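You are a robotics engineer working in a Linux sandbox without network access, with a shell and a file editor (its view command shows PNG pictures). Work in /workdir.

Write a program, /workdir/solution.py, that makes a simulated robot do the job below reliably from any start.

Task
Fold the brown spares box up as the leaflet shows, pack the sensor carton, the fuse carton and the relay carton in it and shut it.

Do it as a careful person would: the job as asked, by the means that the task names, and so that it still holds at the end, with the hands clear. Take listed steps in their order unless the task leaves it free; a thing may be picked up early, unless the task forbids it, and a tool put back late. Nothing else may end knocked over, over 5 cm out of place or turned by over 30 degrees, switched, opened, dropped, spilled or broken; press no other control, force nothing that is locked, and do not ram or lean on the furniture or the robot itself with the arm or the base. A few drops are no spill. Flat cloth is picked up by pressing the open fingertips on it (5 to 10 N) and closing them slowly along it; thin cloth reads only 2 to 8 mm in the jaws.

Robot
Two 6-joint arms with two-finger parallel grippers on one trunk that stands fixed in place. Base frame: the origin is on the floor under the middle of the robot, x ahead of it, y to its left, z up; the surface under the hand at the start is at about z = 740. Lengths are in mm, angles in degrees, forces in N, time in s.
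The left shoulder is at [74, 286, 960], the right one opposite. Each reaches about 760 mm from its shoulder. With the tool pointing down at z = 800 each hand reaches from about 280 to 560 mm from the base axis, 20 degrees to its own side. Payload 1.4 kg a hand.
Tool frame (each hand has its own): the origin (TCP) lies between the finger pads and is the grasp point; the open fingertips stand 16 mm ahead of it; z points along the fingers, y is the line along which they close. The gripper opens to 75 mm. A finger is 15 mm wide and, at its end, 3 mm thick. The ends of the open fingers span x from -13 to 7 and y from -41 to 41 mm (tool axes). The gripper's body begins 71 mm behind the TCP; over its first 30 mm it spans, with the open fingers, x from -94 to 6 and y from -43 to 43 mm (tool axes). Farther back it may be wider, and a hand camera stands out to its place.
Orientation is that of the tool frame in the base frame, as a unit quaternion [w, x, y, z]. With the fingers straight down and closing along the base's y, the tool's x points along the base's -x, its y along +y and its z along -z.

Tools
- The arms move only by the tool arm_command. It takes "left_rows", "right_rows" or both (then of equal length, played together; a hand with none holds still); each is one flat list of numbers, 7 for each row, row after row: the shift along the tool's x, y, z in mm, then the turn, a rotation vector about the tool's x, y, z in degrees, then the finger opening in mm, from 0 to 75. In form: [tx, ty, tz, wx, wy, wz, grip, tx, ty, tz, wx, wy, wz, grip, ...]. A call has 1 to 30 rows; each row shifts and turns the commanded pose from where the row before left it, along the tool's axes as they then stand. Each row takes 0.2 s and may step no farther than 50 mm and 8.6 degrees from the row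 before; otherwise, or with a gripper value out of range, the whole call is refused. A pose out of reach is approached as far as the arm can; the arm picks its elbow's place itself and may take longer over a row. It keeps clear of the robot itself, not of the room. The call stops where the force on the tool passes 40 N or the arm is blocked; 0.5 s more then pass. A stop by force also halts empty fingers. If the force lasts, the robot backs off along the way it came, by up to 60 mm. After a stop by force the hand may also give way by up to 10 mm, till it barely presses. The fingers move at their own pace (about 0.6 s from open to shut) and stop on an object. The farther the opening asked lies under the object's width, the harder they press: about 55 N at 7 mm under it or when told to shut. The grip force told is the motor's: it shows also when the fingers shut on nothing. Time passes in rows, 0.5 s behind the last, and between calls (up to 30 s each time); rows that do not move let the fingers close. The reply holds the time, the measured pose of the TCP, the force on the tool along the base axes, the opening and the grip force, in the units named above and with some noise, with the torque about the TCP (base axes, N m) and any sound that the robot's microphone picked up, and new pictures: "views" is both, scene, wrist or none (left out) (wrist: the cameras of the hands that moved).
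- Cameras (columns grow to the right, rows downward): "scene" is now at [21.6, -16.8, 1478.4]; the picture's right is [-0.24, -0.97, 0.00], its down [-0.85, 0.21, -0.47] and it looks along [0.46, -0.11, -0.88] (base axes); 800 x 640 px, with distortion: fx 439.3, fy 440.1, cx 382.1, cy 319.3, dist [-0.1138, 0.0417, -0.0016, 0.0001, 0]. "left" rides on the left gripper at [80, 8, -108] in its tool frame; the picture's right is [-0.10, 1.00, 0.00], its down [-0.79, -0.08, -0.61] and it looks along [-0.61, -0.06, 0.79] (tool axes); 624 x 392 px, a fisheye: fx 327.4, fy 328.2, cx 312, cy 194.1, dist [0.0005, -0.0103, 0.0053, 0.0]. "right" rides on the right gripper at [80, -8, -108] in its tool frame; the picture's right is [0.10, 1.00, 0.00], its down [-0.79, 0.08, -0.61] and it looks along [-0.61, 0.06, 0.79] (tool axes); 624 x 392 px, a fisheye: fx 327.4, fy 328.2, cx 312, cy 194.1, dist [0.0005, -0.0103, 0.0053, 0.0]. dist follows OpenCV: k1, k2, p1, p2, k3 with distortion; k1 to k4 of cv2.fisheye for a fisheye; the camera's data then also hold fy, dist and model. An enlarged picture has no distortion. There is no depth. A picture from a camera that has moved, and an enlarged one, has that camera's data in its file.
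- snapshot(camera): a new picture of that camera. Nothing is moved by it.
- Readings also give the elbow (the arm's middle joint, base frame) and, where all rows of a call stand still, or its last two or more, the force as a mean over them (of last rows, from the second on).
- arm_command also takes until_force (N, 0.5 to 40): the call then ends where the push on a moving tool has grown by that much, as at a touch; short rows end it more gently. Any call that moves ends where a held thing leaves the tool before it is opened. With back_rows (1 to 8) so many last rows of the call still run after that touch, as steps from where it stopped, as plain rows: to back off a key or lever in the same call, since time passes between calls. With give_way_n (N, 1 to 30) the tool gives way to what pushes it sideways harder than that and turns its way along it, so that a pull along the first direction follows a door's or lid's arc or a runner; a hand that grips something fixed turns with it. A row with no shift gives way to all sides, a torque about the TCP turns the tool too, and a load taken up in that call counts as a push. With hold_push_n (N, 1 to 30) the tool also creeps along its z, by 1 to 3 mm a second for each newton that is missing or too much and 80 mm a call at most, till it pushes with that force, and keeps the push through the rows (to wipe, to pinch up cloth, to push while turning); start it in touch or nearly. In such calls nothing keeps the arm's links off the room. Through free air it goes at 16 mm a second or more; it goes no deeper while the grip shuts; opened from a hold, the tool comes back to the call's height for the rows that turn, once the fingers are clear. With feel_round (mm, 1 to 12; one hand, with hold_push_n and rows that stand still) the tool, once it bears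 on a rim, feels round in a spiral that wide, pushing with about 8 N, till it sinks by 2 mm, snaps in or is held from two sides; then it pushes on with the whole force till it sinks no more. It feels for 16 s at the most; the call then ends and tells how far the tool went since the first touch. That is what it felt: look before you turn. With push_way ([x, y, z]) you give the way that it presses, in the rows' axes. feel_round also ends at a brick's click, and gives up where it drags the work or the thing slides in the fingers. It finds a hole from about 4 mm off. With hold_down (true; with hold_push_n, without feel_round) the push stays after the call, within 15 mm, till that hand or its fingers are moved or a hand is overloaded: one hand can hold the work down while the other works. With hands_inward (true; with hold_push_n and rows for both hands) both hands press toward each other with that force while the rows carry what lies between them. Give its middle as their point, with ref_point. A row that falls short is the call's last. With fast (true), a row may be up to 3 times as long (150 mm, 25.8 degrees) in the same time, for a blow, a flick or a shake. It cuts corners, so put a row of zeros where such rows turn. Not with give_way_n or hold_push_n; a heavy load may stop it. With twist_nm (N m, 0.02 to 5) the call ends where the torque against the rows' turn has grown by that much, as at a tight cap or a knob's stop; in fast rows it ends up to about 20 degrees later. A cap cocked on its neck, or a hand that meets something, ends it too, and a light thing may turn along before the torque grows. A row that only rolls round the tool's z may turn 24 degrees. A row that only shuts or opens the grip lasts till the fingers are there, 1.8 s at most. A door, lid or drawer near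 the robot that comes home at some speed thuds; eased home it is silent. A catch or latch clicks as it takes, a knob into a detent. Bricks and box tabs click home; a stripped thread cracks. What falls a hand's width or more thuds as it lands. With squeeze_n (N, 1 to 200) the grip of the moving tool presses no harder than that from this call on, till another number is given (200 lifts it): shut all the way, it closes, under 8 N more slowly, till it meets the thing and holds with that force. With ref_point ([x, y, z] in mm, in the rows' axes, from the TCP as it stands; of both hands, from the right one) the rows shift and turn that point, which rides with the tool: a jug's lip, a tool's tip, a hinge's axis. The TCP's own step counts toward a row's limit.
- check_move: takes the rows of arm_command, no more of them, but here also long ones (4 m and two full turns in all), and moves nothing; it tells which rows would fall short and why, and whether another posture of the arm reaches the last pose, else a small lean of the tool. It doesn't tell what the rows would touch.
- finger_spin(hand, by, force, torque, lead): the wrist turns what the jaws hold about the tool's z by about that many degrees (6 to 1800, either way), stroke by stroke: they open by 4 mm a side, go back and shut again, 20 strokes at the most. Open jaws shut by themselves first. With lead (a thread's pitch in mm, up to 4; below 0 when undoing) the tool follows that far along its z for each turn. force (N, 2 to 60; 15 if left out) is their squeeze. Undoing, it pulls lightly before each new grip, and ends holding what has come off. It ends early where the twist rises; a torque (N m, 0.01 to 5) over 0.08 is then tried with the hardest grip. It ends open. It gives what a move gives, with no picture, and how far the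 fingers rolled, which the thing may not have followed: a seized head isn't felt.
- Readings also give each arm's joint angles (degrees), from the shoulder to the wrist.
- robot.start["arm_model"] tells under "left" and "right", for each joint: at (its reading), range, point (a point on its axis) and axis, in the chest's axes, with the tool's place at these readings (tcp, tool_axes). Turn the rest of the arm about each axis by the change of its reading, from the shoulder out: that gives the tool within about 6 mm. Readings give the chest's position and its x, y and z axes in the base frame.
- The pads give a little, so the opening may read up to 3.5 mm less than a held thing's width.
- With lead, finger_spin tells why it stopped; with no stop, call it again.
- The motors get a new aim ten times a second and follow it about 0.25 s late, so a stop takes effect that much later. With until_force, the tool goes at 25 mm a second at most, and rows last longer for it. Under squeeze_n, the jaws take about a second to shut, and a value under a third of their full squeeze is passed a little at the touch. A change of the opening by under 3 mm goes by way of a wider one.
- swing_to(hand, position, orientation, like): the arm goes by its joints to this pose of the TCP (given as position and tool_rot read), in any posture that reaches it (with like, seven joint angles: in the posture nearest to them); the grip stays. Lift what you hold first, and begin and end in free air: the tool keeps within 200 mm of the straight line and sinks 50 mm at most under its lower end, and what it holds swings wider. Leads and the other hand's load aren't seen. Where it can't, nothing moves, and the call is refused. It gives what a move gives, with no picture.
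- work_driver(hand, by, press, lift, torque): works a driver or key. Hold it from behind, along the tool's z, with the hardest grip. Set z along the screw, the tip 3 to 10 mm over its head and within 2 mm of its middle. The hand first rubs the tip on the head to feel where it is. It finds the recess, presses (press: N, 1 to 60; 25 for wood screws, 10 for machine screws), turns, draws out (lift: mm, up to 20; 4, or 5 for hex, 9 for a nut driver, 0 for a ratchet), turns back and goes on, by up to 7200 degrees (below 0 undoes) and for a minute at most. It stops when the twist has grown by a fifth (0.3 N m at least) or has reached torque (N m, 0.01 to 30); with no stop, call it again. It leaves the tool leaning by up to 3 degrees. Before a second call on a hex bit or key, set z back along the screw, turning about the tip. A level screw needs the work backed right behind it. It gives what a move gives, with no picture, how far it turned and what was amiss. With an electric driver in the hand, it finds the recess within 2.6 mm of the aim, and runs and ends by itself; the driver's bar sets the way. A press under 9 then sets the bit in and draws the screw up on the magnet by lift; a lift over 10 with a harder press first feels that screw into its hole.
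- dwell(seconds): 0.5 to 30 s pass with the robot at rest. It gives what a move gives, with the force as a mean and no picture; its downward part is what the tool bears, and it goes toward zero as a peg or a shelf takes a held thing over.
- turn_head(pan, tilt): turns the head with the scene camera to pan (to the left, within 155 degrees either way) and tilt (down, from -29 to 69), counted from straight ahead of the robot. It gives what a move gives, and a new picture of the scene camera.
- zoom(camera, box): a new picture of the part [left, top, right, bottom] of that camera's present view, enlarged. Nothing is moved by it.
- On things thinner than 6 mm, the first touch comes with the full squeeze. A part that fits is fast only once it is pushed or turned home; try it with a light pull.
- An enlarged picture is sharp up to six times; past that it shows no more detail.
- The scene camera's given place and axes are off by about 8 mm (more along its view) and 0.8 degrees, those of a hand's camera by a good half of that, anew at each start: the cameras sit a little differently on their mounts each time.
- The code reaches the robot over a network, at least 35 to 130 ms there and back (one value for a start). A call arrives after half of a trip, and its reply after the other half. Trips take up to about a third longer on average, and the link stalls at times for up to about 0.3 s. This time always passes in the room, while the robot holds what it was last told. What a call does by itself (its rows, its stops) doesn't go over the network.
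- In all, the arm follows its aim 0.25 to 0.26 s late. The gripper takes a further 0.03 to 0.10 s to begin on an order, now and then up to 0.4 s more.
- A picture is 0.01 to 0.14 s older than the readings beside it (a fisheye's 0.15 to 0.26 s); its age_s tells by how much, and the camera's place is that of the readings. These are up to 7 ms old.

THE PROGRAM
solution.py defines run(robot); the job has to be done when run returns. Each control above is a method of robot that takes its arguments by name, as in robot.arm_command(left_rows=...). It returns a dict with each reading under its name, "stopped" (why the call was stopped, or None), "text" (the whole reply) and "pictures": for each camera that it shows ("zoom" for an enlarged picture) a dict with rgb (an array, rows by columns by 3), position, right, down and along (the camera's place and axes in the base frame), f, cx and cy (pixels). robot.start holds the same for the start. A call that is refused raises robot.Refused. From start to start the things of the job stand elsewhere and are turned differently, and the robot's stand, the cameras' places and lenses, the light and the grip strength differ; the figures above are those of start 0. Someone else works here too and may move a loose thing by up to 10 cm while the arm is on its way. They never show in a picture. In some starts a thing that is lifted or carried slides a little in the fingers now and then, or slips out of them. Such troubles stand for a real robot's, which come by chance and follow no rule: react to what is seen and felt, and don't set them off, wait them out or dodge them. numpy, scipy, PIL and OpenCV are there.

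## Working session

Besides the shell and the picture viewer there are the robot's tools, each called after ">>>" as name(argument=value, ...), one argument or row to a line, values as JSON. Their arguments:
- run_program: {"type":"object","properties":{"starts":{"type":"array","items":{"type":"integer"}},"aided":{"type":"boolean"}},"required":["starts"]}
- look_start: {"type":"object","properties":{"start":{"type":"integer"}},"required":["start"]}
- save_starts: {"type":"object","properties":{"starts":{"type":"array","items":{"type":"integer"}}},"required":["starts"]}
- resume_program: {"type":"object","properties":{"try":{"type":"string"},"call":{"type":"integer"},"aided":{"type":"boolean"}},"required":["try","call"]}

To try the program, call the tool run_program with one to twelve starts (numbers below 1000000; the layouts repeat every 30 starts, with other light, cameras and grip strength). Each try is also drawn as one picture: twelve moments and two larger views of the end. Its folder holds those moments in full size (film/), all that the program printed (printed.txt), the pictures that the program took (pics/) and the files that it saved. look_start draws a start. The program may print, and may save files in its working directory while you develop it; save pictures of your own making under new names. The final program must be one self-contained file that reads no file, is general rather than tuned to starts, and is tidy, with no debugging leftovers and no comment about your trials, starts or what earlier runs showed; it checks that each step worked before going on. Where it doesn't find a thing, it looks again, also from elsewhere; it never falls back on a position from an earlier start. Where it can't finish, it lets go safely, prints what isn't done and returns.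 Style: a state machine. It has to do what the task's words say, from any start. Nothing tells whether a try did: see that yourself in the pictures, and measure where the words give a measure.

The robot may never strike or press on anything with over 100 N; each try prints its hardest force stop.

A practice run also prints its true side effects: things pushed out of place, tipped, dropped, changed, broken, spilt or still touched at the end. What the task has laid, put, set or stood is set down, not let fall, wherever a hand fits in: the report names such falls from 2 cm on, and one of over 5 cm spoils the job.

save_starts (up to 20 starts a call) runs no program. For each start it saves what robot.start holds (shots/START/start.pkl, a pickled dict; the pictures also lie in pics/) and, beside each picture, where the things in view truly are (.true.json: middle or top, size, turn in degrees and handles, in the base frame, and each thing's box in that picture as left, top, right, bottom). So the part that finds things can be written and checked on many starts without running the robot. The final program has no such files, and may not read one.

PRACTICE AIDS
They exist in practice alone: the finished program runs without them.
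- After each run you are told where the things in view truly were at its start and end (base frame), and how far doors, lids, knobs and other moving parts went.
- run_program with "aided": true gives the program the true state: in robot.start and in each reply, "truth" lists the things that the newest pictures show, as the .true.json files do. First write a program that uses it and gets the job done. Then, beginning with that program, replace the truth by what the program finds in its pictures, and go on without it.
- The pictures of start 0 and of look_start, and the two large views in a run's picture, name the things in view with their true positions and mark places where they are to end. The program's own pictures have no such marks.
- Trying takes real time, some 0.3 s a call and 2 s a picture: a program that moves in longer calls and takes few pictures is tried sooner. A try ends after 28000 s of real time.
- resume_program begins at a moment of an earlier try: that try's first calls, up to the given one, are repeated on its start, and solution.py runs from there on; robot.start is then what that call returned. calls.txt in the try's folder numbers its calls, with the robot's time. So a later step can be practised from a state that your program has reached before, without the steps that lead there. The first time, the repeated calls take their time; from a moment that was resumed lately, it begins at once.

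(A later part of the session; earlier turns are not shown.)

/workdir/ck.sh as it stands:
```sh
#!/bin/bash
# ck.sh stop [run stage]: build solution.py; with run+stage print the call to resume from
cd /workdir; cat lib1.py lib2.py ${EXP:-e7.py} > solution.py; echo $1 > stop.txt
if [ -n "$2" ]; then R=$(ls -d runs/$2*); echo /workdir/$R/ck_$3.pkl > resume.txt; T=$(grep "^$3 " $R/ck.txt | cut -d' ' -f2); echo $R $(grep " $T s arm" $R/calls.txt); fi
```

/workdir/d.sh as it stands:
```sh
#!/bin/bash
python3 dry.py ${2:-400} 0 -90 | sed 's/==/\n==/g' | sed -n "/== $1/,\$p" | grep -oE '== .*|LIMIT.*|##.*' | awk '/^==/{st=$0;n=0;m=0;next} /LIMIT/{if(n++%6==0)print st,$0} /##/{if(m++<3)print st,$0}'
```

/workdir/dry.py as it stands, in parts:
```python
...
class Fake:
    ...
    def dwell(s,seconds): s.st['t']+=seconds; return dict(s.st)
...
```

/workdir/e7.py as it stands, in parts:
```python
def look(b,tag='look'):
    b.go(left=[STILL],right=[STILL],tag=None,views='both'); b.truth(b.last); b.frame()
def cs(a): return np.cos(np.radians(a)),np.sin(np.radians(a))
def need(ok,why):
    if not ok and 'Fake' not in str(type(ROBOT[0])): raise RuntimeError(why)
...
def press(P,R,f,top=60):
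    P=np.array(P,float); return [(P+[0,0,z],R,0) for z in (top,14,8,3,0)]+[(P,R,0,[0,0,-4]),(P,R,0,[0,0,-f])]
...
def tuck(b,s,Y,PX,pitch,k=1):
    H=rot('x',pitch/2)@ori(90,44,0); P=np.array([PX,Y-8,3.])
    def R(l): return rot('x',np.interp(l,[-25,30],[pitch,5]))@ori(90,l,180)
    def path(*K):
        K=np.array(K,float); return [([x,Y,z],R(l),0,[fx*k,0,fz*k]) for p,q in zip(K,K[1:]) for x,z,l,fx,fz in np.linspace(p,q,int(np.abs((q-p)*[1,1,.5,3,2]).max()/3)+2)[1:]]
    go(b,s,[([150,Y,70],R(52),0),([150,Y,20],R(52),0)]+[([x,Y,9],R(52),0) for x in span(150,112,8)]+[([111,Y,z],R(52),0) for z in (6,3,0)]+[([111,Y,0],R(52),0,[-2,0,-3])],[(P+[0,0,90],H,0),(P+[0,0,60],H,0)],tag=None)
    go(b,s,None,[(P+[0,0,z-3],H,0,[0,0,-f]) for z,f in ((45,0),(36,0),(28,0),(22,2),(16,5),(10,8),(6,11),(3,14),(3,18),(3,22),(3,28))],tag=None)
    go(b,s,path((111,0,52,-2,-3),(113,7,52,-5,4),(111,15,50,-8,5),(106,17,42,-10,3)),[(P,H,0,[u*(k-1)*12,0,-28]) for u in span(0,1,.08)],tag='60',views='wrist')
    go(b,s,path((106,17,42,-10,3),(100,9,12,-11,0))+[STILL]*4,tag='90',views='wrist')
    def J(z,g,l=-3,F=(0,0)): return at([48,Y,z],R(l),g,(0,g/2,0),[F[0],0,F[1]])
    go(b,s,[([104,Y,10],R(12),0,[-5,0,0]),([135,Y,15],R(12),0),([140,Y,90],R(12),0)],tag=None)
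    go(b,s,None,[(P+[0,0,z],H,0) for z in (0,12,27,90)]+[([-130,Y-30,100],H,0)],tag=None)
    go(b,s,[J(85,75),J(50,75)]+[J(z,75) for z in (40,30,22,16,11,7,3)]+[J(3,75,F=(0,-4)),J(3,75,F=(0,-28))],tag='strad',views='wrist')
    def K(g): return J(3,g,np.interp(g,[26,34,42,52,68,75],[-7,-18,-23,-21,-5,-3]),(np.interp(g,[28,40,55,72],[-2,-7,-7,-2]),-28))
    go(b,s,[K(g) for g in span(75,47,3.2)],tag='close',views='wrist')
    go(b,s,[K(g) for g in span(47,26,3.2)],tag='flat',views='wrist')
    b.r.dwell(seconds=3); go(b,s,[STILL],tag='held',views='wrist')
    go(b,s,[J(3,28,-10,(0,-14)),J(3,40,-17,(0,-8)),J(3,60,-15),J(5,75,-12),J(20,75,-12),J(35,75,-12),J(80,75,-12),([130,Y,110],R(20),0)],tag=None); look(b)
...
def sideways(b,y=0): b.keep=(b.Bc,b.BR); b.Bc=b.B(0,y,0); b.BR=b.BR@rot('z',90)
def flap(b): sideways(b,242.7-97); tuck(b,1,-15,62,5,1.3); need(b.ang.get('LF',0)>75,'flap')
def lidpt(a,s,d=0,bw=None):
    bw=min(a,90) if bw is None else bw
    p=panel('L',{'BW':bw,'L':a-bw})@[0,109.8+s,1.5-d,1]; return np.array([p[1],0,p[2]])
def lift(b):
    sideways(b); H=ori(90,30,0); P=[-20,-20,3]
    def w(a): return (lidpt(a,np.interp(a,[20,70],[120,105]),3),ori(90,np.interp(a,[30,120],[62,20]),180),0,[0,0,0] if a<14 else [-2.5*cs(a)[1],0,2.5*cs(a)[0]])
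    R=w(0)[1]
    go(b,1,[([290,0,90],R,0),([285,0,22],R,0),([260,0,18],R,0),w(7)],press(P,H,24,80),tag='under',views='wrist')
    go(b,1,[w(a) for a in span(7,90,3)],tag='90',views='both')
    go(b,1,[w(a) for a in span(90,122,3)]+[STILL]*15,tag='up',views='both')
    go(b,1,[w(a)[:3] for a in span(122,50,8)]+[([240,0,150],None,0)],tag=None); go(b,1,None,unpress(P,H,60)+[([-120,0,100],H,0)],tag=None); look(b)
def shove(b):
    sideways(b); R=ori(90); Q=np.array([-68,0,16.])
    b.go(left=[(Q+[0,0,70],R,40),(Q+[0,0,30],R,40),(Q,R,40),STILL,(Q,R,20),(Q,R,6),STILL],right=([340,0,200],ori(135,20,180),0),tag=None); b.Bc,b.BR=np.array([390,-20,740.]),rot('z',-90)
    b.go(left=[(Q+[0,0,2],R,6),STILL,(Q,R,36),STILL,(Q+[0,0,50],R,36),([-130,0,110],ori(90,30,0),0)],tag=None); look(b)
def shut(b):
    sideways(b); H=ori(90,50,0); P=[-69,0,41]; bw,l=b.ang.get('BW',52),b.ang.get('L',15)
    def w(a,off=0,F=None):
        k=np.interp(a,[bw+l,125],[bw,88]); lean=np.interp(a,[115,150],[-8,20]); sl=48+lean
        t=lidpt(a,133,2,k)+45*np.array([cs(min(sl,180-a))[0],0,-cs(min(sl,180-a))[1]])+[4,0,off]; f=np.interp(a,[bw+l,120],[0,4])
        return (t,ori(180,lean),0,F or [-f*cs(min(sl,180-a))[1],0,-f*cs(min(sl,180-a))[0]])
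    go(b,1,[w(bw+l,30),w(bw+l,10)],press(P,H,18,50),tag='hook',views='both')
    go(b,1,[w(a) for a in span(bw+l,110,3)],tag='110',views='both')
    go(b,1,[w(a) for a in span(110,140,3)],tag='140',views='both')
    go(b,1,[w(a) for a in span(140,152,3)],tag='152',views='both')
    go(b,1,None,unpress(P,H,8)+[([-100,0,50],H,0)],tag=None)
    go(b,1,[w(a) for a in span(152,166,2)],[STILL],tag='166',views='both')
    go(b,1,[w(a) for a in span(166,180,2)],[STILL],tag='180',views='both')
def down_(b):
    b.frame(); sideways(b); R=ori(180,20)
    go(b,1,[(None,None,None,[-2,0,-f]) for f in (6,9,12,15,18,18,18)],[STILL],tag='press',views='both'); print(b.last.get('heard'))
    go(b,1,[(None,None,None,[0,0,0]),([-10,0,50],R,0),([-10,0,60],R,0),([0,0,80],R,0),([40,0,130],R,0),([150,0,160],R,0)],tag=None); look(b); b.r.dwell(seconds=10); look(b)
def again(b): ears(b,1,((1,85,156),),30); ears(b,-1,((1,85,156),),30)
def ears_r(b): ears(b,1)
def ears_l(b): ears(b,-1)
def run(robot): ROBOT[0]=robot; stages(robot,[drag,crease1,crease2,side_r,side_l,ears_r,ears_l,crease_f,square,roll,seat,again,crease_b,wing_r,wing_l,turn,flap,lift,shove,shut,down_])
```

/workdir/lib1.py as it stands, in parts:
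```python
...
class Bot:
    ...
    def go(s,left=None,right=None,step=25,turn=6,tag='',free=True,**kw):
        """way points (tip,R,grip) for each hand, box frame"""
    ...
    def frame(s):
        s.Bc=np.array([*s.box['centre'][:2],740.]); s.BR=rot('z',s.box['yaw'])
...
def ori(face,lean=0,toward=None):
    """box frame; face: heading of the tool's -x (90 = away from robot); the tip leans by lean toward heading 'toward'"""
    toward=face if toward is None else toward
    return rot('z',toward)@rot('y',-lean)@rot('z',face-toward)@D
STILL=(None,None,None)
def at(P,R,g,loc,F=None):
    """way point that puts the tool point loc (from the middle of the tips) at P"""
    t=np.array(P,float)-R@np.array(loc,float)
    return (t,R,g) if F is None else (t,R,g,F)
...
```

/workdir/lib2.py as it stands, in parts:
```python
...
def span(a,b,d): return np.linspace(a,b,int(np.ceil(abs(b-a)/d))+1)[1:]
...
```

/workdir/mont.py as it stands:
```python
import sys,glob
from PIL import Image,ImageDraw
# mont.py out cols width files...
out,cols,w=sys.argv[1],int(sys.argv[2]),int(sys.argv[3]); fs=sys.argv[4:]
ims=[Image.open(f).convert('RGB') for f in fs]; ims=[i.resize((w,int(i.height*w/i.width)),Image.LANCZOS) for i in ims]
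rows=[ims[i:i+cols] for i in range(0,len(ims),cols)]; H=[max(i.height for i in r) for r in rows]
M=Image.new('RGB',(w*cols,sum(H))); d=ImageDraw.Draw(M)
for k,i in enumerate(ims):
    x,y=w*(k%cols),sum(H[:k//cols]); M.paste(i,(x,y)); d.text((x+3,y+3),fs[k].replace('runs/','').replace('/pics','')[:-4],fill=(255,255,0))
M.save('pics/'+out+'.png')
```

>>> resume_program(
  try="062_start9",
  call=140,
  aided=true,
)

```text
start 9: the program ran to its end; ended at 492 s after 30 calls; force stops 0; side effects: none; picture: runs/064_start9/film.png
truly, at the start (base frame, mm): brown spares box middle [382.0, -9.0, 741.0], turned -100.0 degrees; sensor carton middle [440.0, 360.0, 752.0], turned -113.0 degrees; brown spares box inside top [383.0, -9.0, 743.0], turned -100.0 degrees; fuse carton middle [457.0, -315.0, 750.0], turned -175.0 degrees; relay carton middle [311.0, -227.0, 753.0], turned 16.0 degrees; brown spares box left front ear middle [312.0, 126.0, 741.0], turned to 0.0 degrees (shut 90.0, open 0.0); brown spares box front wall middle [292.0, 7.0, 741.0], turned to -0.0 degrees (shut 90.0, open 0.0); brown spares box left side middle [403.0, 110.0, 741.0], turned to 0.0 degrees (shut 90.0, open 0.0); brown spares box wall top middle [270.0, 11.0, 741.0], turned to -0.0 degrees (shut 90.0, open 0.0); brown spares box inner wall middle [249.0, 15.0, 741.0], turned to -0.0 degrees (shut 90.0, open 0.0); brown spares box left back ear middle [491.0, 94.0, 741.0], turned to 0.0 degrees (shut 90.0, open 0.0); brown spares box back wall middle [471.0, -24.0, 741.0], turned to -0.0 degrees (shut 90.0, open 0.0); brown spares box right front ear middle [271.0, -111.0, 741.0], turned to 0.0 degrees (shut 90.0, open 0.0); brown spares box right side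 middle [361.0, -127.0, 741.0], turned to 0.0 degrees (shut 90.0, open 0.0); brown spares box right back ear middle [449.0, -143.0, 741.0], turned to 0.0 degrees (shut 90.0, open 0.0); brown spares box left lid wing middle [577.0, 70.0, 741.0], turned to 0.0 degrees (shut 90.0, open 0.0)
truly, at the end (base frame, mm): brown spares box middle [396.0, -12.0, 741.0], turned 179.0 degrees; sensor carton middle [440.0, 360.0, 752.0], turned -113.0 degrees; brown spares box inside top [396.0, -14.0, 743.0], turned 179.0 degrees; fuse carton middle [457.0, -315.0, 750.0], turned -175.0 degrees; relay carton middle [311.0, -227.0, 753.0], turned 16.0 degrees; brown spares box lid flap middle [394.0, -167.0, 887.0], turned to 100.2 degrees (shut 90.0, open 0.0); brown spares box wall top middle [397.0, 57.0, 779.0], turned to 93.1 degrees (shut 90.0, open 0.0); brown spares box front wall middle [397.0, 60.0, 761.0], turned to 89.2 degrees (shut 90.0, open 0.0); brown spares box inner wall middle [397.0, 53.0, 761.0], turned to 85.8 degrees (shut 90.0, open 0.0); brown spares box lid middle [394.0, -146.0, 825.0], turned to 12.8 degrees (shut 90.0, open 0.0); brown spares box right lid wing middle [299.0, -134.0, 834.0], turned to 98.5 degrees (shut 90.0, open 0.0); brown spares box left lid wing middle [491.0, -137.0, 835.0], turned to 90.0 degrees (shut 90.0, open 0.0); brown spares box right side middle [295.0, -11.0, 761.0], turned to 90.6 degrees (shut 90.0, open 0.0); brown spares box left side middle [497.0, -13.0, 761.0], turned to 89.8 degrees (shut 90.0, open 0.0); brown spares box right back ear middle [315.0, -81.0, 760.0], turned to 86.4 degrees (shut 90.0, open 0.0); brown spares box left back ear middle [475.0, -81.0, 760.0], turned to 91.9 degrees (shut 90.0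, open 0.0)
truly, parts that move: brown spares box left front ear turns from 90 (shut) to 0 (open) degrees: 0 at the start, 0 to 0 on the way, 0 at the end; brown spares box front wall turns from 90 (shut) to 0 (open) degrees: -0 at the start, -0 to 89.4 on the way, 89.2 at the end; brown spares box left side turns from 90 (shut) to 0 (open) degrees: 0 at the start, 0 to 90.3 on the way, 89.8 at the end; brown spares box wall top turns from 90 (shut) to 0 (open) degrees: -0 at the start, -0 to 95 on the way, 93.1 at the end; brown spares box inner wall turns from 90 (shut) to 0 (open) degrees: -0 at the start, -0 to 91.3 on the way, 85.8 at the end; brown spares box left back ear turns from 90 (shut) to 0 (open) degrees: 0 at the start, 0 to 92 on the way, 91.9 at the end; brown spares box back wall turns from 90 (shut) to 0 (open) degrees: -0 at the start, -0 to 90.7 on the way, 45.6 at the end; brown spares box right front ear turns from 90 (shut) to 0 (open) degrees: 0 at the start, 0 to 89.5 on the way, 89.5 at the end
       BW=14 IW=91 LBE=92 LLW=90 LS=90 RBE=85 RLW=99 RS=91 WT=88 box [354, 0, 741] -92 tilt 0
== turn
       FW=89 RFE=90 box [392, 112, 741] 179 tilt 0
== flap
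144 60     t429.1 l tip [ 68.4 -31.6   2.1] err [ 6.4 -8.6 -0.9] F [-6.3 -0.6 25.1] g 0.0
144 60     t429.1 r tip [104.9 -17.2  10.9] err [-1.1 -2.2 -6.1] F [ 7.6  4.8 -9. ] g 0.0
       LF=62 box [393, 108, 758] 179 tilt 13
145 90     t431.7 r tip [ 99.5 -18.   13.3] err [-0.5 -3.   4.3] F [11.3 -3.   1.2] g 0.0
       LF=95 box [393, 108, 758] 179 tilt 13
148 strad  t441.8 r tip [ 85.2 -18.1   2.2] err [-0.2 -2.9 -2.8] F [ 1.9  0.9 25.2] g 74.8
       LF=52 box [393, 108, 758] 179 tilt 13
149 close  t444.3 r tip [ 66.8 -17.   13. ] err [-3.  -1.3  1.2] F [ 6.1 -0.6 22.8] g 46.4
       LF=125 box [393, 108, 758] 179 tilt 13
150 flat   t446.3 r tip [ 62.1 -16.5   4.7] err [ 1.2 -1.3  0.1] F [-1.9  2.3 21.7] g 25.7
       LF=172 box [393, 108, 758] 179 tilt 13
151 held   t450.8 r tip [ 61.8 -16.6   4.7] err [ 0.9 -1.5  0.1] F [-2.2  2.3 22. ] g 26.3
       box [393, 108, 758] 179 tilt 13
       LF=100 box [393, 111, 741] 179 tilt 0
== lift
155 under  t460.9 l tip [-22.3 -20.2  -1.9] err [-2.3 -0.2 -4.9] F [ 0.6 -2.1 23.4] g 0.0
155 under  t460.9 r tip [228.8  -1.8  18.8] err [-0.2 -1.8  1. ] F [ 1.6  4.2 -4. ] g 0.0
       IW=84 WT=95 box [393, 111, 741] 179 tilt 0
156 90     t467.2 r tip [ 70.9  -0.9 152.2] err [-3.6 -0.9  7.4] F [ 4.2 -5.5 -1. ] g 0.0
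       BW=84 L=10 RBE=89 box [393, 111, 742] 179 tilt 0
157 up     t473.1 r tip [ 17.6   0.7 136.8] err [-0.8  0.7  6.4] F [ 8.6 -7.2 -1.1] g 0.0
       BW=91 L=30 box [393, 111, 742] 179 tilt 0
       BW=46 L=13 box [393, 111, 741] 179 tilt 0
== shove
       IW=86 RBE=86 WT=93 box [396, -12, 741] 179 tilt 0
```

```bash
cd /workdir && sed -i 's/lean=np.interp(a,\[115,150\],\[-8,20\])/lean=np.interp(a,[70,115,150],[-8,2,25])/' e7.py && sed -i "s/^    b.go(left=\[(Q+\[0,0,2\],R,6)/    b.keep=(b.Bc,b.BR@rot('z',-90)); b.go(left=[(Q+[0,0,2],R,6)/" e7.py && ./ck.sh none 064 shove; ./d.sh shove
```

```text
runs/064_start9 170 491.5 s arm_command
```

>>> resume_program(
  try="064_start9",
  call=170,
  aided=true,
)

```text
start 9: the program ran to its end; ended at 531 s after 14 calls; force stops 0; side effects: none; picture: runs/065_start9/film.png
truly, at the start (base frame, mm): brown spares box middle [382.0, -9.0, 741.0], turned -100.0 degrees; sensor carton middle [440.0, 360.0, 752.0], turned -113.0 degrees; brown spares box inside top [383.0, -9.0, 743.0], turned -100.0 degrees; fuse carton middle [457.0, -315.0, 750.0], turned -175.0 degrees; relay carton middle [311.0, -227.0, 753.0], turned 16.0 degrees; brown spares box left front ear middle [312.0, 126.0, 741.0], turned to 0.0 degrees (shut 90.0, open 0.0); brown spares box front wall middle [292.0, 7.0, 741.0], turned to -0.0 degrees (shut 90.0, open 0.0); brown spares box left side middle [403.0, 110.0, 741.0], turned to 0.0 degrees (shut 90.0, open 0.0); brown spares box wall top middle [270.0, 11.0, 741.0], turned to -0.0 degrees (shut 90.0, open 0.0); brown spares box inner wall middle [249.0, 15.0, 741.0], turned to -0.0 degrees (shut 90.0, open 0.0); brown spares box left back ear middle [491.0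, 94.0, 741.0], turned to 0.0 degrees (shut 90.0, open 0.0); brown spares box back wall middle [471.0, -24.0, 741.0], turned to -0.0 degrees (shut 90.0, open 0.0); brown spares box right front ear middle [271.0, -111.0, 741.0], turned to 0.0 degrees (shut 90.0, open 0.0); brown spares box right side middle [361.0, -127.0, 741.0], turned to 0.0 degrees (shut 90.0, open 0.0); brown spares box right back ear middle [449.0, -143.0, 741.0], turned to 0.0 degrees (shut 90.0, open 0.0); brown spares box left lid wing middle [577.0, 70.0, 741.0], turned to 0.0 degrees (shut 90.0, open 0.0)
truly, at the end (base frame, mm): brown spares box middle [396.0, 51.0, 741.0], turned 177.0 degrees; sensor carton middle [440.0, 360.0, 752.0], turned -113.0 degrees; brown spares box inside top [396.0, 49.0, 743.0], turned 177.0 degrees; fuse carton middle [457.0, -315.0, 750.0], turned -175.0 degrees; relay carton middle [311.0, -227.0, 753.0], turned 16.0 degrees; brown spares box wall top middle [399.0, 120.0, 779.0], turned to 93.0 degrees (shut 90.0, open 0.0); brown spares box inner wall middle [399.0, 116.0, 761.0], turned to 85.9 degrees (shut 90.0, open 0.0); brown spares box front wall middle [399.0, 123.0, 761.0], turned to 89.2 degrees (shut 90.0, open 0.0); brown spares box right side middle [295.0, 56.0, 761.0], turned to 90.6 degrees (shut 90.0, open 0.0); brown spares box left side middle [497.0, 46.0, 761.0], turned to 90.2 degrees (shut 90.0, open 0.0); brown spares box lid middle [392.0, -26.0, 836.0], turned to 52.5 degrees (shut 90.0, open 0.0); brown spares box lid flap middle [394.0, 5.0, 894.0], turned to 100.3 degrees (shut 90.0, open 0.0); brown spares box back wall middle [392.0, -32.0, 757.0], turned to 52.6 degrees (shut 90.0, open 0.0); brown spares box right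 back ear middle [313.0, -14.0, 760.0], turned to 87.0 degrees (shut 90.0, open 0.0); brown spares box left back ear middle [472.0, -21.0, 760.0], turned to 89.0 degrees (shut 90.0, open 0.0); brown spares box right lid wing middle [298.0, -8.0, 835.0], turned to 98.6 degrees (shut 90.0, open 0.0)
truly, parts that move: brown spares box left front ear turns from 90 (shut) to 0 (open) degrees: 0 at the start, 0 to 0 on the way, 0 at the end; brown spares box front wall turns from 90 (shut) to 0 (open) degrees: -0 at the start, -0 to 89.4 on the way, 89.2 at the end; brown spares box left side turns from 90 (shut) to 0 (open) degrees: 0 at the start, 0 to 90.3 on the way, 90.2 at the end; brown spares box wall top turns from 90 (shut) to 0 (open) degrees: -0 at the start, -0 to 94.9 on the way, 93 at the end; brown spares box inner wall turns from 90 (shut) to 0 (open) degrees: -0 at the start, -0 to 91.3 on the way, 85.9 at the end; brown spares box left back ear turns from 90 (shut) to 0 (open) degrees: 0 at the start, 0 to 92 on the way, 89 at the end; brown spares box back wall turns from 90 (shut) to 0 (open) degrees: -0 at the start, -0 to 90.7 on the way, 52.6 at the end; brown spares box right front ear turns from 90 (shut) to 0 (open) degrees: 0 at the start, 0 to 0 on the way, 0 at the end
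       FW=89 IW=86 L=13 LBE=92 LF=100 LLW=90 LS=90 RBE=86 RLW=99 RS=91 WT=93 box [389, -11, 741] 180 tilt 0
== shut
166 hook   t496.9 l tip [-81.9 -23.5  -0.8] err [-12.9 -23.5 -41.8] F [-2.5  2.   5.9] g 0.0
166 hook   t496.9 r tip [206.5   2.3 125. ] err [-0.4  2.3  2. ] F [ 0.2 -0.1  2.6] g 0.0
       box [389, -11, 741] 180 tilt 0
167 110    t501.2 r tip [ 61.7   1.4 133.5] err [-7.4  1.4  2.7] F [ 4.5 -2.9 -0.1] g 0.0
       BW=82 L=25 box [390, 2, 741] 180 tilt 0
168 140    t503.9 r tip [15.1 -3.2 95.4] err [ 4.4 -3.2 -2.5] F [-3.1  3.6  1.8] g 0.0
       BW=91 L=41 RBE=90 box [388, 2, 742] 180 tilt 0
169 152    t505.3 r tip [ 3.6 -2.8 80.9] err [ 3.5 -2.8 -2. ] F [1.1 0.8 2.3] g 0.0
       L=54 box [389, 2, 741] 180 tilt 0
171 166    t509.2 l tip [-102.7   -6.6   44.1] err [-2.7 -6.6 -5.9] F [ 1.1 -1.3 -1.7] g 0.0
171 166    t509.2 r tip [-9.2 -2.1 64.9] err [-1.2 -2.1  1.9] F [-0.   0.9  5.1] g 0.0
       L=69 box [392, 1, 741] 178 tilt 0
172 180    t511.3 l tip [-102.7   -6.3   44.4] err [-2.7 -6.3 -5.6] F [ 0.5 -0.6 -2.6] g 0.0
172 180    t511.3 r tip [-12.3  -1.3  42. ] err [-1.1 -1.3  0.2] F [-0.3  0.1  4.3] g 0.0
       L=90 box [392, 1, 741] 178 tilt 0
== down_
174 press  t514.2 l tip [-89.8  -3.3  44.7] err [-2.7 -6.  -5.3] F [ 1.  -1.7 -1.7] g 0.0
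174 press  t514.2 r tip [ 1.   1.8 37. ] err [-0.7 -2.5 -4.8] F [ 3.6  0.1 17.6] g 0.0
       L=92 box [392, 1, 741] 178 tilt 0
None
       BW=53 L=52 LBE=89 RBE=87 box [396, 51, 741] 177 tilt 0
       box [396, 51, 741] 177 tilt 0
```

```bash
cd /workdir && R=runs/065_start9/pics; python3 mont.py a 4 480 $(ls $R/*left.png | tail -8) $(ls $R/*scene.png | tail -5|head -4); python3 -c "
import json,glob
for t in json.load(open(glob.glob('shots/9/pics/*scene*true.json')[0])):
    if 'lid' in t['name'] or t['name'].endswith('box') or 'inside' in t['name']: print(t)"
```

```text
Traceback (most recent call last):
  File "<string>", line 4, in <module>
    if 'lid' in t['name'] or t['name'].endswith('box') or 'inside' in t['name']: print(t)
                ~^^^^^^^^
TypeError: string indices must be integers, not 'str'
```

View /workdir/pics/a.png

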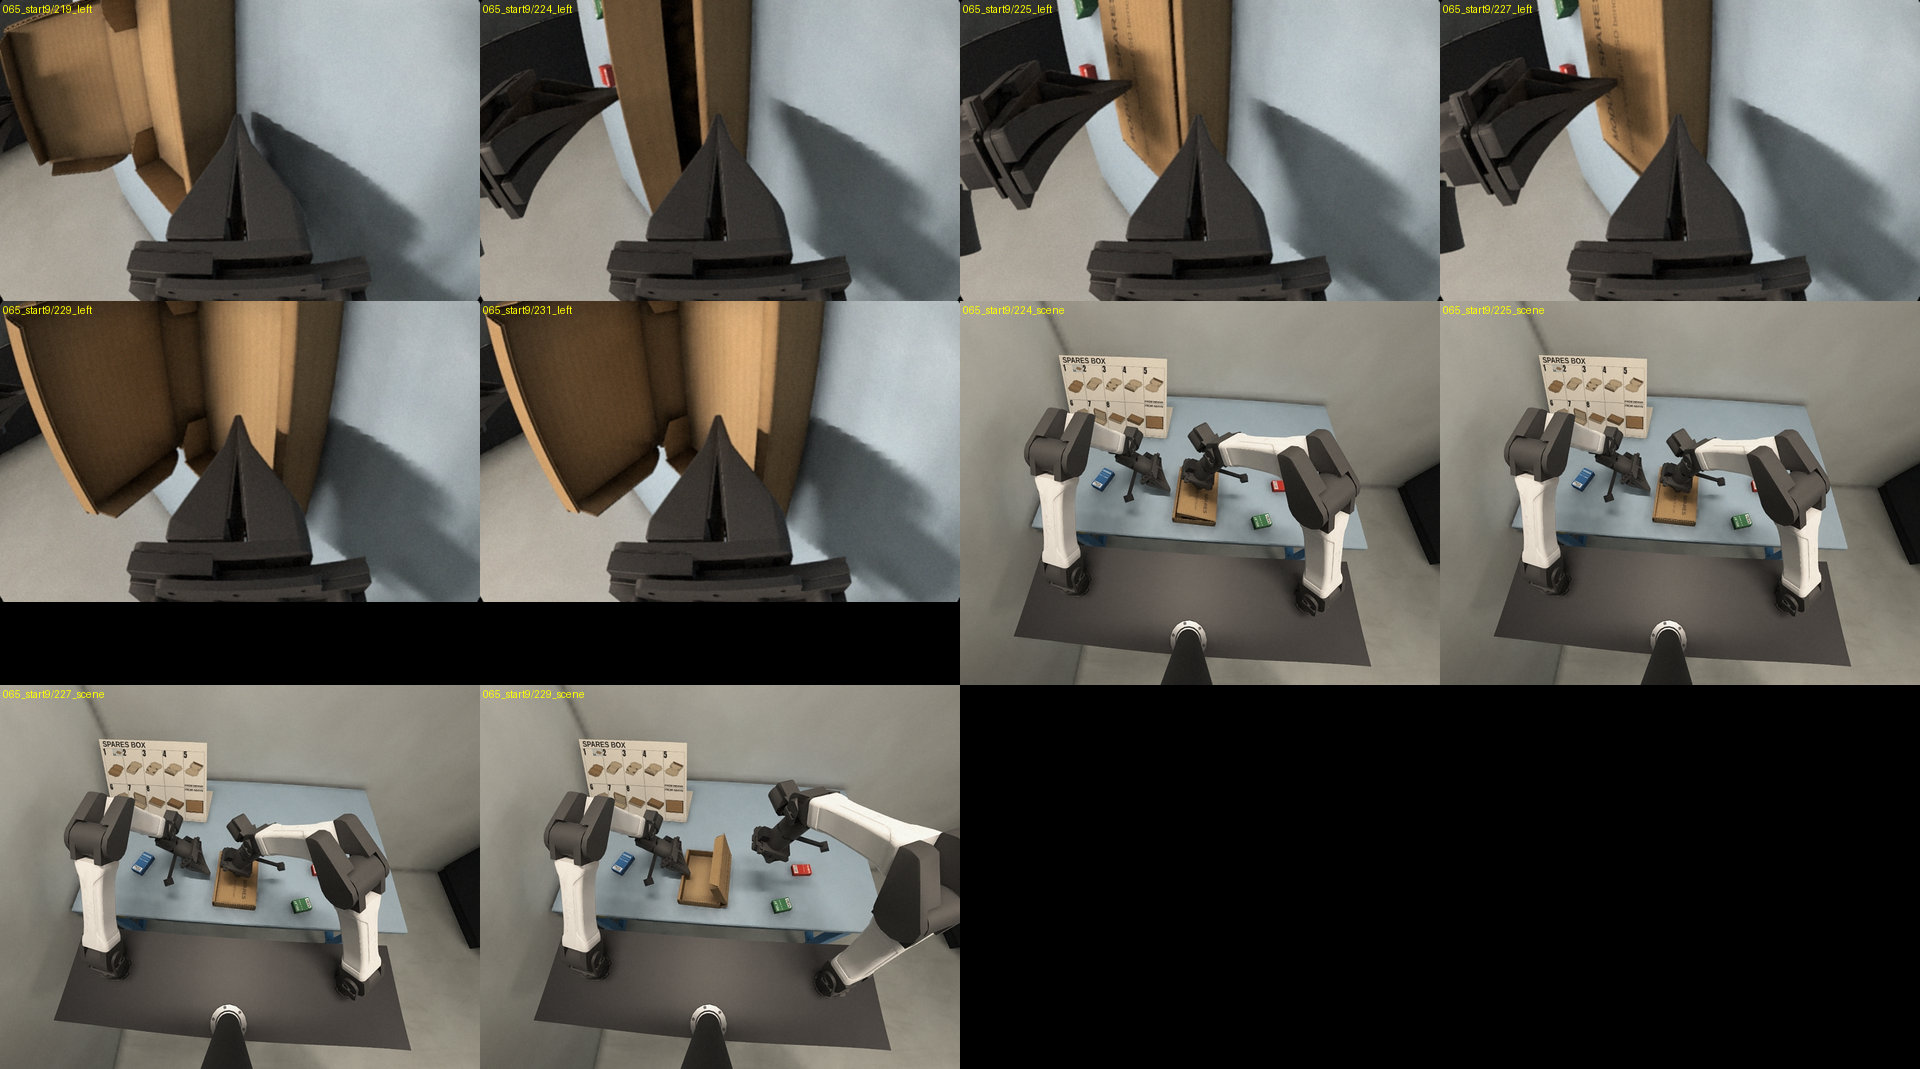

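```bash
cd /workdir
python3 - <<'E'
s=open('e7.py').read()
s=s.replace("""    go(b,s,[J(85,75),J(50,75)]""","""    if k>1: return look(b)
    go(b,s,[J(85,75),J(50,75)]""").replace("need(b.ang.get('LF',0)>75","need(b.ang.get('LF',0)>40")
s=s.replace("H=ori(90,30,0); P=[-20,-20,3]","H=ori(90,27,0); P=[-12,-20,3]").replace("span(90,122,3)]+[STILL]*15","span(90,108,3)]+[STILL]*15").replace("span(122,50,8)","span(108,50,8)")
a=s.index("def shut(b)"); e=s.index("def again")
s=s[:a]+'''def shut(b):
    sideways(b); H=ori(90,35,0); P=[-80,0,0]; bw,l=b.ang.get('BW',46),b.ang.get('L',10)
    def w(a,off=0):
        k=np.interp(a,[bw+l,115],[bw,90]); lean=np.interp(a,[70,115,140,156],[-8,2,18,40]); c,n=cs(min(48+lean,180-a))
        t=lidpt(a,133,2,k)+np.interp(a,[130,156],[45,62])*np.array([c,0,-n])+[4,0,off]; f=np.interp(a,[bw+l,120],[0,4])
        return (t,ori(np.interp(a,[140,156],[180,110]),lean,180),0,[-f*n,0,-f*c])
    go(b,1,[w(bw+l,30),w(bw+l,10)],[([-100,0,70],H,0)]+press(P,H,12,30),tag='hook')
    go(b,1,[w(a) for a in span(bw+l,156,3)],tag='156',views='both')
def guide(b):
    b.frame(); sideways(b); K=ori(90,18,180); Q=np.array([80,-12,0.])
    def G(a,lf,F=(0,0),up=0,wide=0,r=21):
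        c,n=cs(lf); i=lidpt(a,100,2); o=lidpt(a,133+r*c+1.5*n,1.5*c-r*n); d=i-o; g=np.linalg.norm(d)+wide
        return at(i+[0,0,up],ori(90,np.degrees(np.arctan2(d[2],d[0])),0),g,(0,-g/2,0),[F[0],0,F[1]])
    go(b,1,None,[([-82,0,2],None,0),([-125,0,40],None,0),([-115,0,115],ori(90,15,0),0),G(160,50,up=40,wide=12),G(160,50,up=15,wide=12),G(160,50,(0,-1),up=7,wide=12),G(160,50,(0,-3),wide=12)],tag='over',views='both')
    go(b,1,[([45,0,85],None,0),([105,-12,70],K,0),(Q+[18,0,20],K,0),(Q+[12,0,6],K,0),(Q+[6,0,5],K,0),(Q+[0,0,4],K,0),(Q,K,0),(Q,K,0,[0,0,-20])],[STILL],tag='back',views='both')
    go(b,1,[STILL]*3+[(Q,K,0,[-14*u,0,-20]) for u in span(0,1,.07)],[G(160,50,(0,-3),wide=w) for w in (8,4,0)]+[G(160+3*u,50+55*u,(16*u,-3-2*u)) for u in span(0,1,.07)],tag='push',views='both')
    go(b,1,[STILL],[G(a,105,(16,-5)) for a in span(163,172,1)],tag='in',views='both')
    go(b,1,[(Q,K,0,[-14*u,0,-20]) for u in span(1,0,.2)],[G(172,105,(16*u,-5),wide=8*(1-u)) for u in span(1,0,.2)],tag='free',views='both')
    def Dn(a,F,up=0): return at(lidpt(a,104,2)+[0,0,up],ori(90,-8,0),40,(0,-20,0),[0,0,-F])
    go(b,1,[STILL],[Dn(174,6),Dn(177,10),Dn(180,14),Dn(180,20),STILL,STILL],tag='down',views='both'); print(b.last.get('heard'))
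    go(b,1,[(Q,K,0),(Q+[8,0,4],K,0),(Q+[40,0,60],K,0)],[STILL],tag='off',views='both')
    go(b,1,None,[Dn(180,0),Dn(180,0,10),Dn(180,0,30),Dn(180,0,60),([-110,0,120],ori(90,20,0),0)],tag=None); look(b); b.r.dwell(seconds=20); look(b)
'''+s[e:]
s=s.replace("shut,down_]","shut,guide]")
open('e7.py','w').write(s)
E
./ck.sh none 064 turn; ./d.sh flap
```

```text
runs/064_start9 145 418.1 s arm_command
== guide ## t478.0 hands 14 table 33 xmin 293
```

```bash
cd /workdir && sed -i 's/\[-8,2,18,40\]/[-8,2,18,44]/; s/\[140,156\],\[180,110\]/[140,156],[180,100]/; s/\[130,156\],\[45,62\]/[130,156],[45,68]/' e7.py; ./ck.sh none 064 turn; ./d.sh flap
```

```text
runs/064_start9 145 418.1 s arm_command
```

>>> resume_program(
  try="064_start9",
  call=145,
  aided=true,
)

```text
start 9: the program ran to its end; ended at 539 s after 35 calls; force stops 0; side effects: none; picture: runs/066_start9/film.png
truly, at the start (base frame, mm): brown spares box middle [382.0, -9.0, 741.0], turned -100.0 degrees; sensor carton middle [440.0, 360.0, 752.0], turned -113.0 degrees; brown spares box inside top [383.0, -9.0, 743.0], turned -100.0 degrees; fuse carton middle [457.0, -315.0, 750.0], turned -175.0 degrees; relay carton middle [311.0, -227.0, 753.0], turned 16.0 degrees; brown spares box left front ear middle [312.0, 126.0, 741.0], turned to 0.0 degrees (shut 90.0, open 0.0); brown spares box front wall middle [292.0, 7.0, 741.0], turned to -0.0 degrees (shut 90.0, open 0.0); brown spares box left side middle [403.0, 110.0, 741.0], turned to 0.0 degrees (shut 90.0, open 0.0); brown spares box wall top middle [270.0, 11.0, 741.0], turned to -0.0 degrees (shut 90.0, open 0.0); brown spares box inner wall middle [249.0, 15.0, 741.0], turned to -0.0 degrees (shut 90.0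, open 0.0); brown spares box left back ear middle [491.0, 94.0, 741.0], turned to 0.0 degrees (shut 90.0, open 0.0); brown spares box back wall middle [471.0, -24.0, 741.0], turned to -0.0 degrees (shut 90.0, open 0.0); brown spares box right front ear middle [271.0, -111.0, 741.0], turned to 0.0 degrees (shut 90.0, open 0.0); brown spares box right side middle [361.0, -127.0, 741.0], turned to 0.0 degrees (shut 90.0, open 0.0); brown spares box right back ear middle [449.0, -143.0, 741.0], turned to 0.0 degrees (shut 90.0, open 0.0); brown spares box left lid wing middle [577.0, 70.0, 741.0], turned to 0.0 degrees (shut 90.0, open 0.0)
truly, at the end (base frame, mm): brown spares box middle [397.0, 14.0, 741.0], turned -179.0 degrees; sensor carton middle [440.0, 360.0, 752.0], turned -113.0 degrees; brown spares box inside top [397.0, 12.0, 743.0], turned -179.0 degrees; fuse carton middle [457.0, -315.0, 750.0], turned -175.0 degrees; relay carton middle [311.0, -227.0, 753.0], turned 16.0 degrees; brown spares box back wall middle [398.0, -59.0, 761.0], turned to 86.9 degrees (shut 90.0, open 0.0); brown spares box wall top middle [395.0, 83.0, 780.0], turned to 86.6 degrees (shut 90.0, open 0.0); brown spares box right back ear middle [319.0, -56.0, 760.0], turned to 89.3 degrees (shut 90.0, open 0.0); brown spares box front wall middle [395.0, 86.0, 761.0], turned to 89.2 degrees (shut 90.0, open 0.0); brown spares box inner wall middle [395.0, 79.0, 761.0], turned to 92.3 degrees (shut 90.0, open 0.0); brown spares box lid flap middle [396.0, 74.0, 758.0], turned to 83.4 degrees (shut 90.0, open 0.0); brown spares box lid middle [397.0, 7.0, 776.0], turned to 95.9 degrees (shut 90.0, open 0.0); brown spares box right front ear middle [318.0, 81.0, 760.0], turned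 to 89.5 degrees (shut 90.0, open 0.0); brown spares box right lid wing middle [302.0, 7.0, 762.0], turned to 97.7 degrees (shut 90.0, open 0.0); brown spares box right side middle [296.0, 12.0, 761.0], turned to 90.6 degrees (shut 90.0, open 0.0); brown spares box left side middle [498.0, 16.0, 761.0], turned to 90.2 degrees (shut 90.0, open 0.0)
truly, parts that move: brown spares box left front ear turns from 90 (shut) to 0 (open) degrees: 0 at the start, 0 to 0 on the way, 0 at the end; brown spares box front wall turns from 90 (shut) to 0 (open) degrees: -0 at the start, -0 to 89.4 on the way, 89.2 at the end; brown spares box left side turns from 90 (shut) to 0 (open) degrees: 0 at the start, 0 to 90.3 on the way, 90.2 at the end; brown spares box wall top turns from 90 (shut) to 0 (open) degrees: -0 at the start, -0 to 87.6 on the way, 86.6 at the end; brown spares box inner wall turns from 90 (shut) to 0 (open) degrees: -0 at the start, -0 to 93.2 on the way, 92.3 at the end; brown spares box left back ear turns from 90 (shut) to 0 (open) degrees: 0 at the start, 0 to 92 on the way, 91.8 at the end; brown spares box back wall turns from 90 (shut) to 0 (open) degrees: -0 at the start, -0 to 90.7 on the way, 86.9 at the end; brown spares box right front ear turns from 90 (shut) to 0 (open) degrees: 0 at the start, 0 to 89.5 on the way, 89.5 at the end
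x [389, 110, 741] 179 tilt 0
== lift
150 under  t445.3 l tip [-13.  -21.7  -2. ] err [-1.  -1.7 -5. ] F [-3.1  1.2 22. ] g 0.0
150 under  t445.3 r tip [228.7  -1.3  17.5] err [-0.3 -1.3 -0.3] F [ 1.1  3.9 -3.2] g 0.0
       box [389, 110, 741] 179 tilt 0
151 90     t451.8 r tip [ 71.6  -1.8 151.4] err [-2.9 -1.8  6.6] F [ 4.7 -6.  -1.6] g 0.0
       BW=84 L=10 RBE=89 box [389, 110, 741] 179 tilt 0
152 up     t456.7 r tip [ 41.7  -1.3 145.7] err [-0.2 -1.3  5.1] F [ 6.8 -6.  -0.9] g 0.0
       BW=91 L=17 box [389, 110, 741] 179 tilt 0
       BW=45 L=5 box [389, 110, 741] 179 tilt 0
== shove
       RBE=86 box [394, -10, 741] 180 tilt 0
== shut
161 hook   t479.4 l tip [-81.9  -1.9  -2.2] err [-1.9 -1.9 -2.2] F [-3.1  1.  13.2] g 0.0
161 hook   t479.4 r tip [228.7   2.3 113. ] err [3.1 2.3 4. ] F [ 0.7 -0.4  3.1] g 0.0
163 156    t490.1 r tip [14.  -3.5 72.3] err [-2.9 -3.5  4.2] F [-0.1  0.7  5. ] g 0.0
       BW=91 L=54 RBE=90 box [393, 3, 741] -180 tilt 0
== guide
165 over   t494.6 l tip [-51.   -2.4  73.7] err [ 2.1 -2.4 -2.3] F [0.3 1.  3.1] g 62.3
       L=71 box [393, 2, 741] -180 tilt 0
166 back   t498.5 l tip [-51.4  -1.7  72.6] err [ 1.7 -1.7 -3.4] F [-0.2 -0.2  3.5] g 62.4
166 back   t498.5 r tip [ 83.5 -12.8  -1.7] err [ 3.5 -0.8 -1.7] F [ 3.4 -3.  20.1] g 0.0
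       box [393, 2, 741] -180 tilt 0
167 push   t503.3 l tip [-25.9  -6.2  59.7] err [14.8 -6.2 -4.6] F [-1.6  5.9 -0.4] g 37.6
167 push   t503.3 r tip [ 80.2 -13.5  -0.4] err [ 0.2 -1.5 -0.4] F [13.1 -1.6 18.7] g 0.0
       BW=86 L=81 LF=93 box [392, -4, 741] -180 tilt 0
168 in     t505.9 l tip [-27.   -7.1  47.5] err [16.2 -7.1  1. ] F [-3.9  2.   2.5] g 37.4
168 in     t505.9 r tip [ 80.3 -13.3  -0.5] err [ 0.3 -1.3 -0.5] F [13.7 -2.2 18.5] g 0.0
       L=87 LF=98 box [392, -4, 741] -180 tilt 0
169 free   t508.0 l tip [-34.8  -5.3  48.5] err [11.9 -5.3  4. ] F [2.7 0.8 8.1] g 43.9
169 free   t508.0 r tip [ 83.6 -12.9  -1.5] err [ 3.6 -0.9 -1.5] F [ 2.  -0.1 19. ] g 0.0
       box [392, -3, 749] -180 tilt 6
170 down   t511.1 l tip [-43.6  -2.7  36.1] err [ 8.7 -2.7 -8.5] F [-0.5 -1.3 16.6] g 39.8
170 down   t511.1 r tip [ 83.5 -12.9  -1.5] err [ 3.5 -0.9 -1.5] F [ 3.8 -2.3 19. ] g 0.0
       L=96 LF=83 box [397, 13, 741] -179 tilt 0
None
171 off    t513.2 l tip [-43.6  -2.9  36.2] err [ 8.7 -2.9 -8.4] F [-0.4 -1.7 15.8] g 39.8
171 off    t513.2 r tip [118.7  -9.2  59.5] err [-1.3  2.8 -0.5] F [ 0.3 -1.  -2.9] g 0.0
       box [397, 13, 741] -179 tilt 0
       box [397, 14, 741] -179 tilt 0
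```

```bash
cd /workdir && R=runs/066_start9/pics; python3 mont.py a 4 480 $(ls $R/*left.png | tail -9|head -8); cp e7.py e7_066.py
```

```text
(no output)
```

View /workdir/pics/a.png

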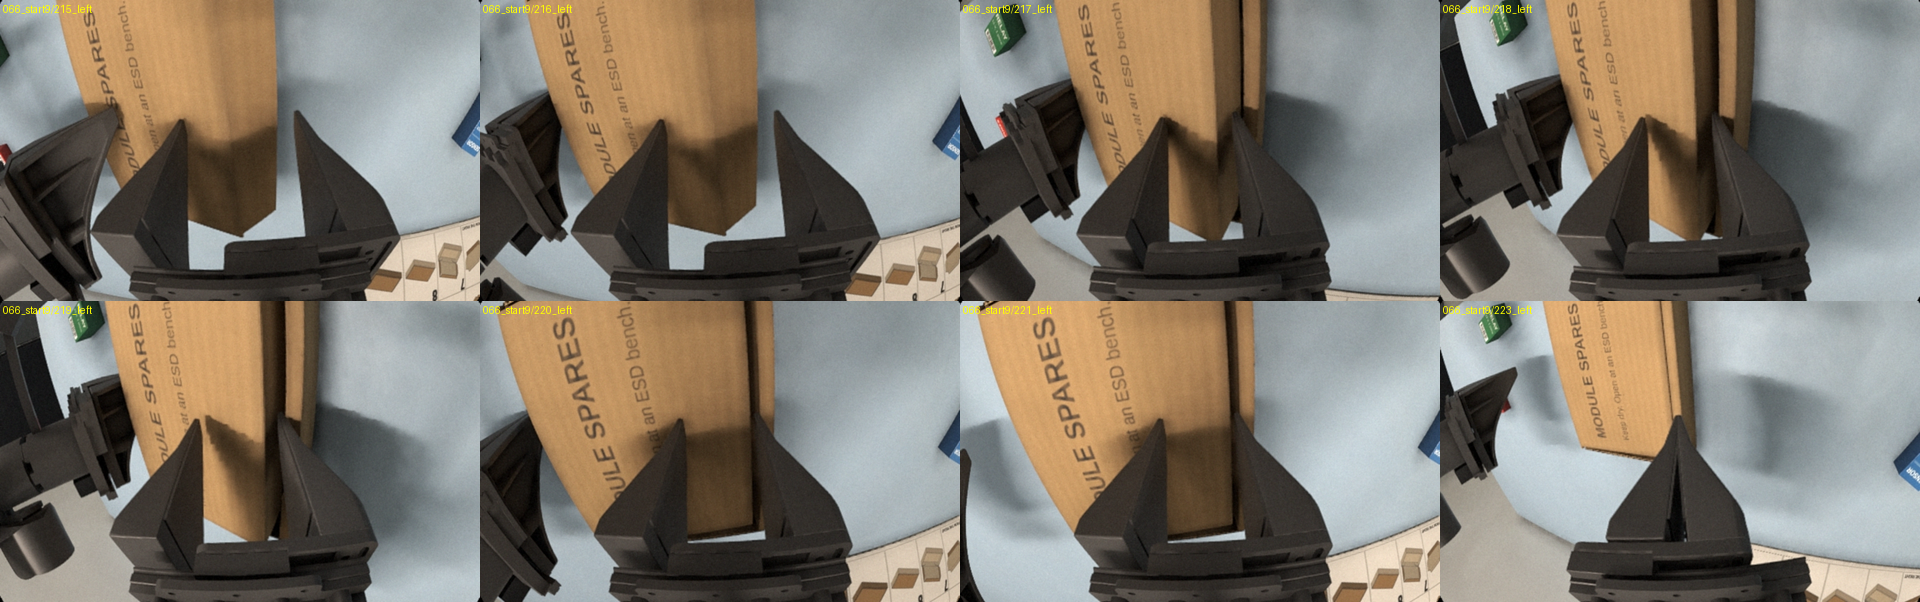

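```bash
cd /workdir && ls shots/9/pics; cat runs/066_start9/pics/223_left.json; echo; ls runs/066_start9/pics | grep true | head -3; python3 mont.py a 6 330 $(for i in $(seq 0 29); do ls shots/$i/pics/*scene.png; done); ls runs | tr '\n' ' '
```

```text
000_left.json
000_left.png
000_left.true.json
000_right.json
000_right.png
000_right.true.json
000_scene.json
000_scene.png
000_scene.true.json
{"position": [314.0, 164.0, 971.5], "right": [0.0932, 0.936, -0.3392], "down": [0.7852, 0.1404, 0.6031], "along": [0.6121, -0.3226, -0.722], "f": 327.4, "cx": 312.0, "cy": 194.1, "fy": 328.2, "dist": [0.0005, -0.0103, 0.0053, 0.0], "model": "fisheye", "age_s": 0.224}
003_start4 004_start4 005_start9 006_start24 006_start9 007_start9 008_start9 009_start9 010_start9 011_start9 012_start9 013_start9 014_start9 015_start23 016_start23 017_start23 018_start23 019_start21 020_start21 021_start21 022_start9 023_start24 024_start24 025_start9 026_start9 027_start9 028_start9 029_start9 030_start9 031_start9 032_start9 033_start9 034_start9 035_start9 036_start9 037_start9 038_start9 039_start9 040_start9 041_start39 041_start9 042_start9 043_start9 044_start9 045_start9 046_start9 047_start9 048_start9 049_start9 050_start9 051_start9 052_start9 053_start9 054_start9 055_start9 056_start9 057_start9 058_start9 059_start9 060_start9 061_start9 062_start9 063_start9 064_start9 065_start9 066_start9 
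```

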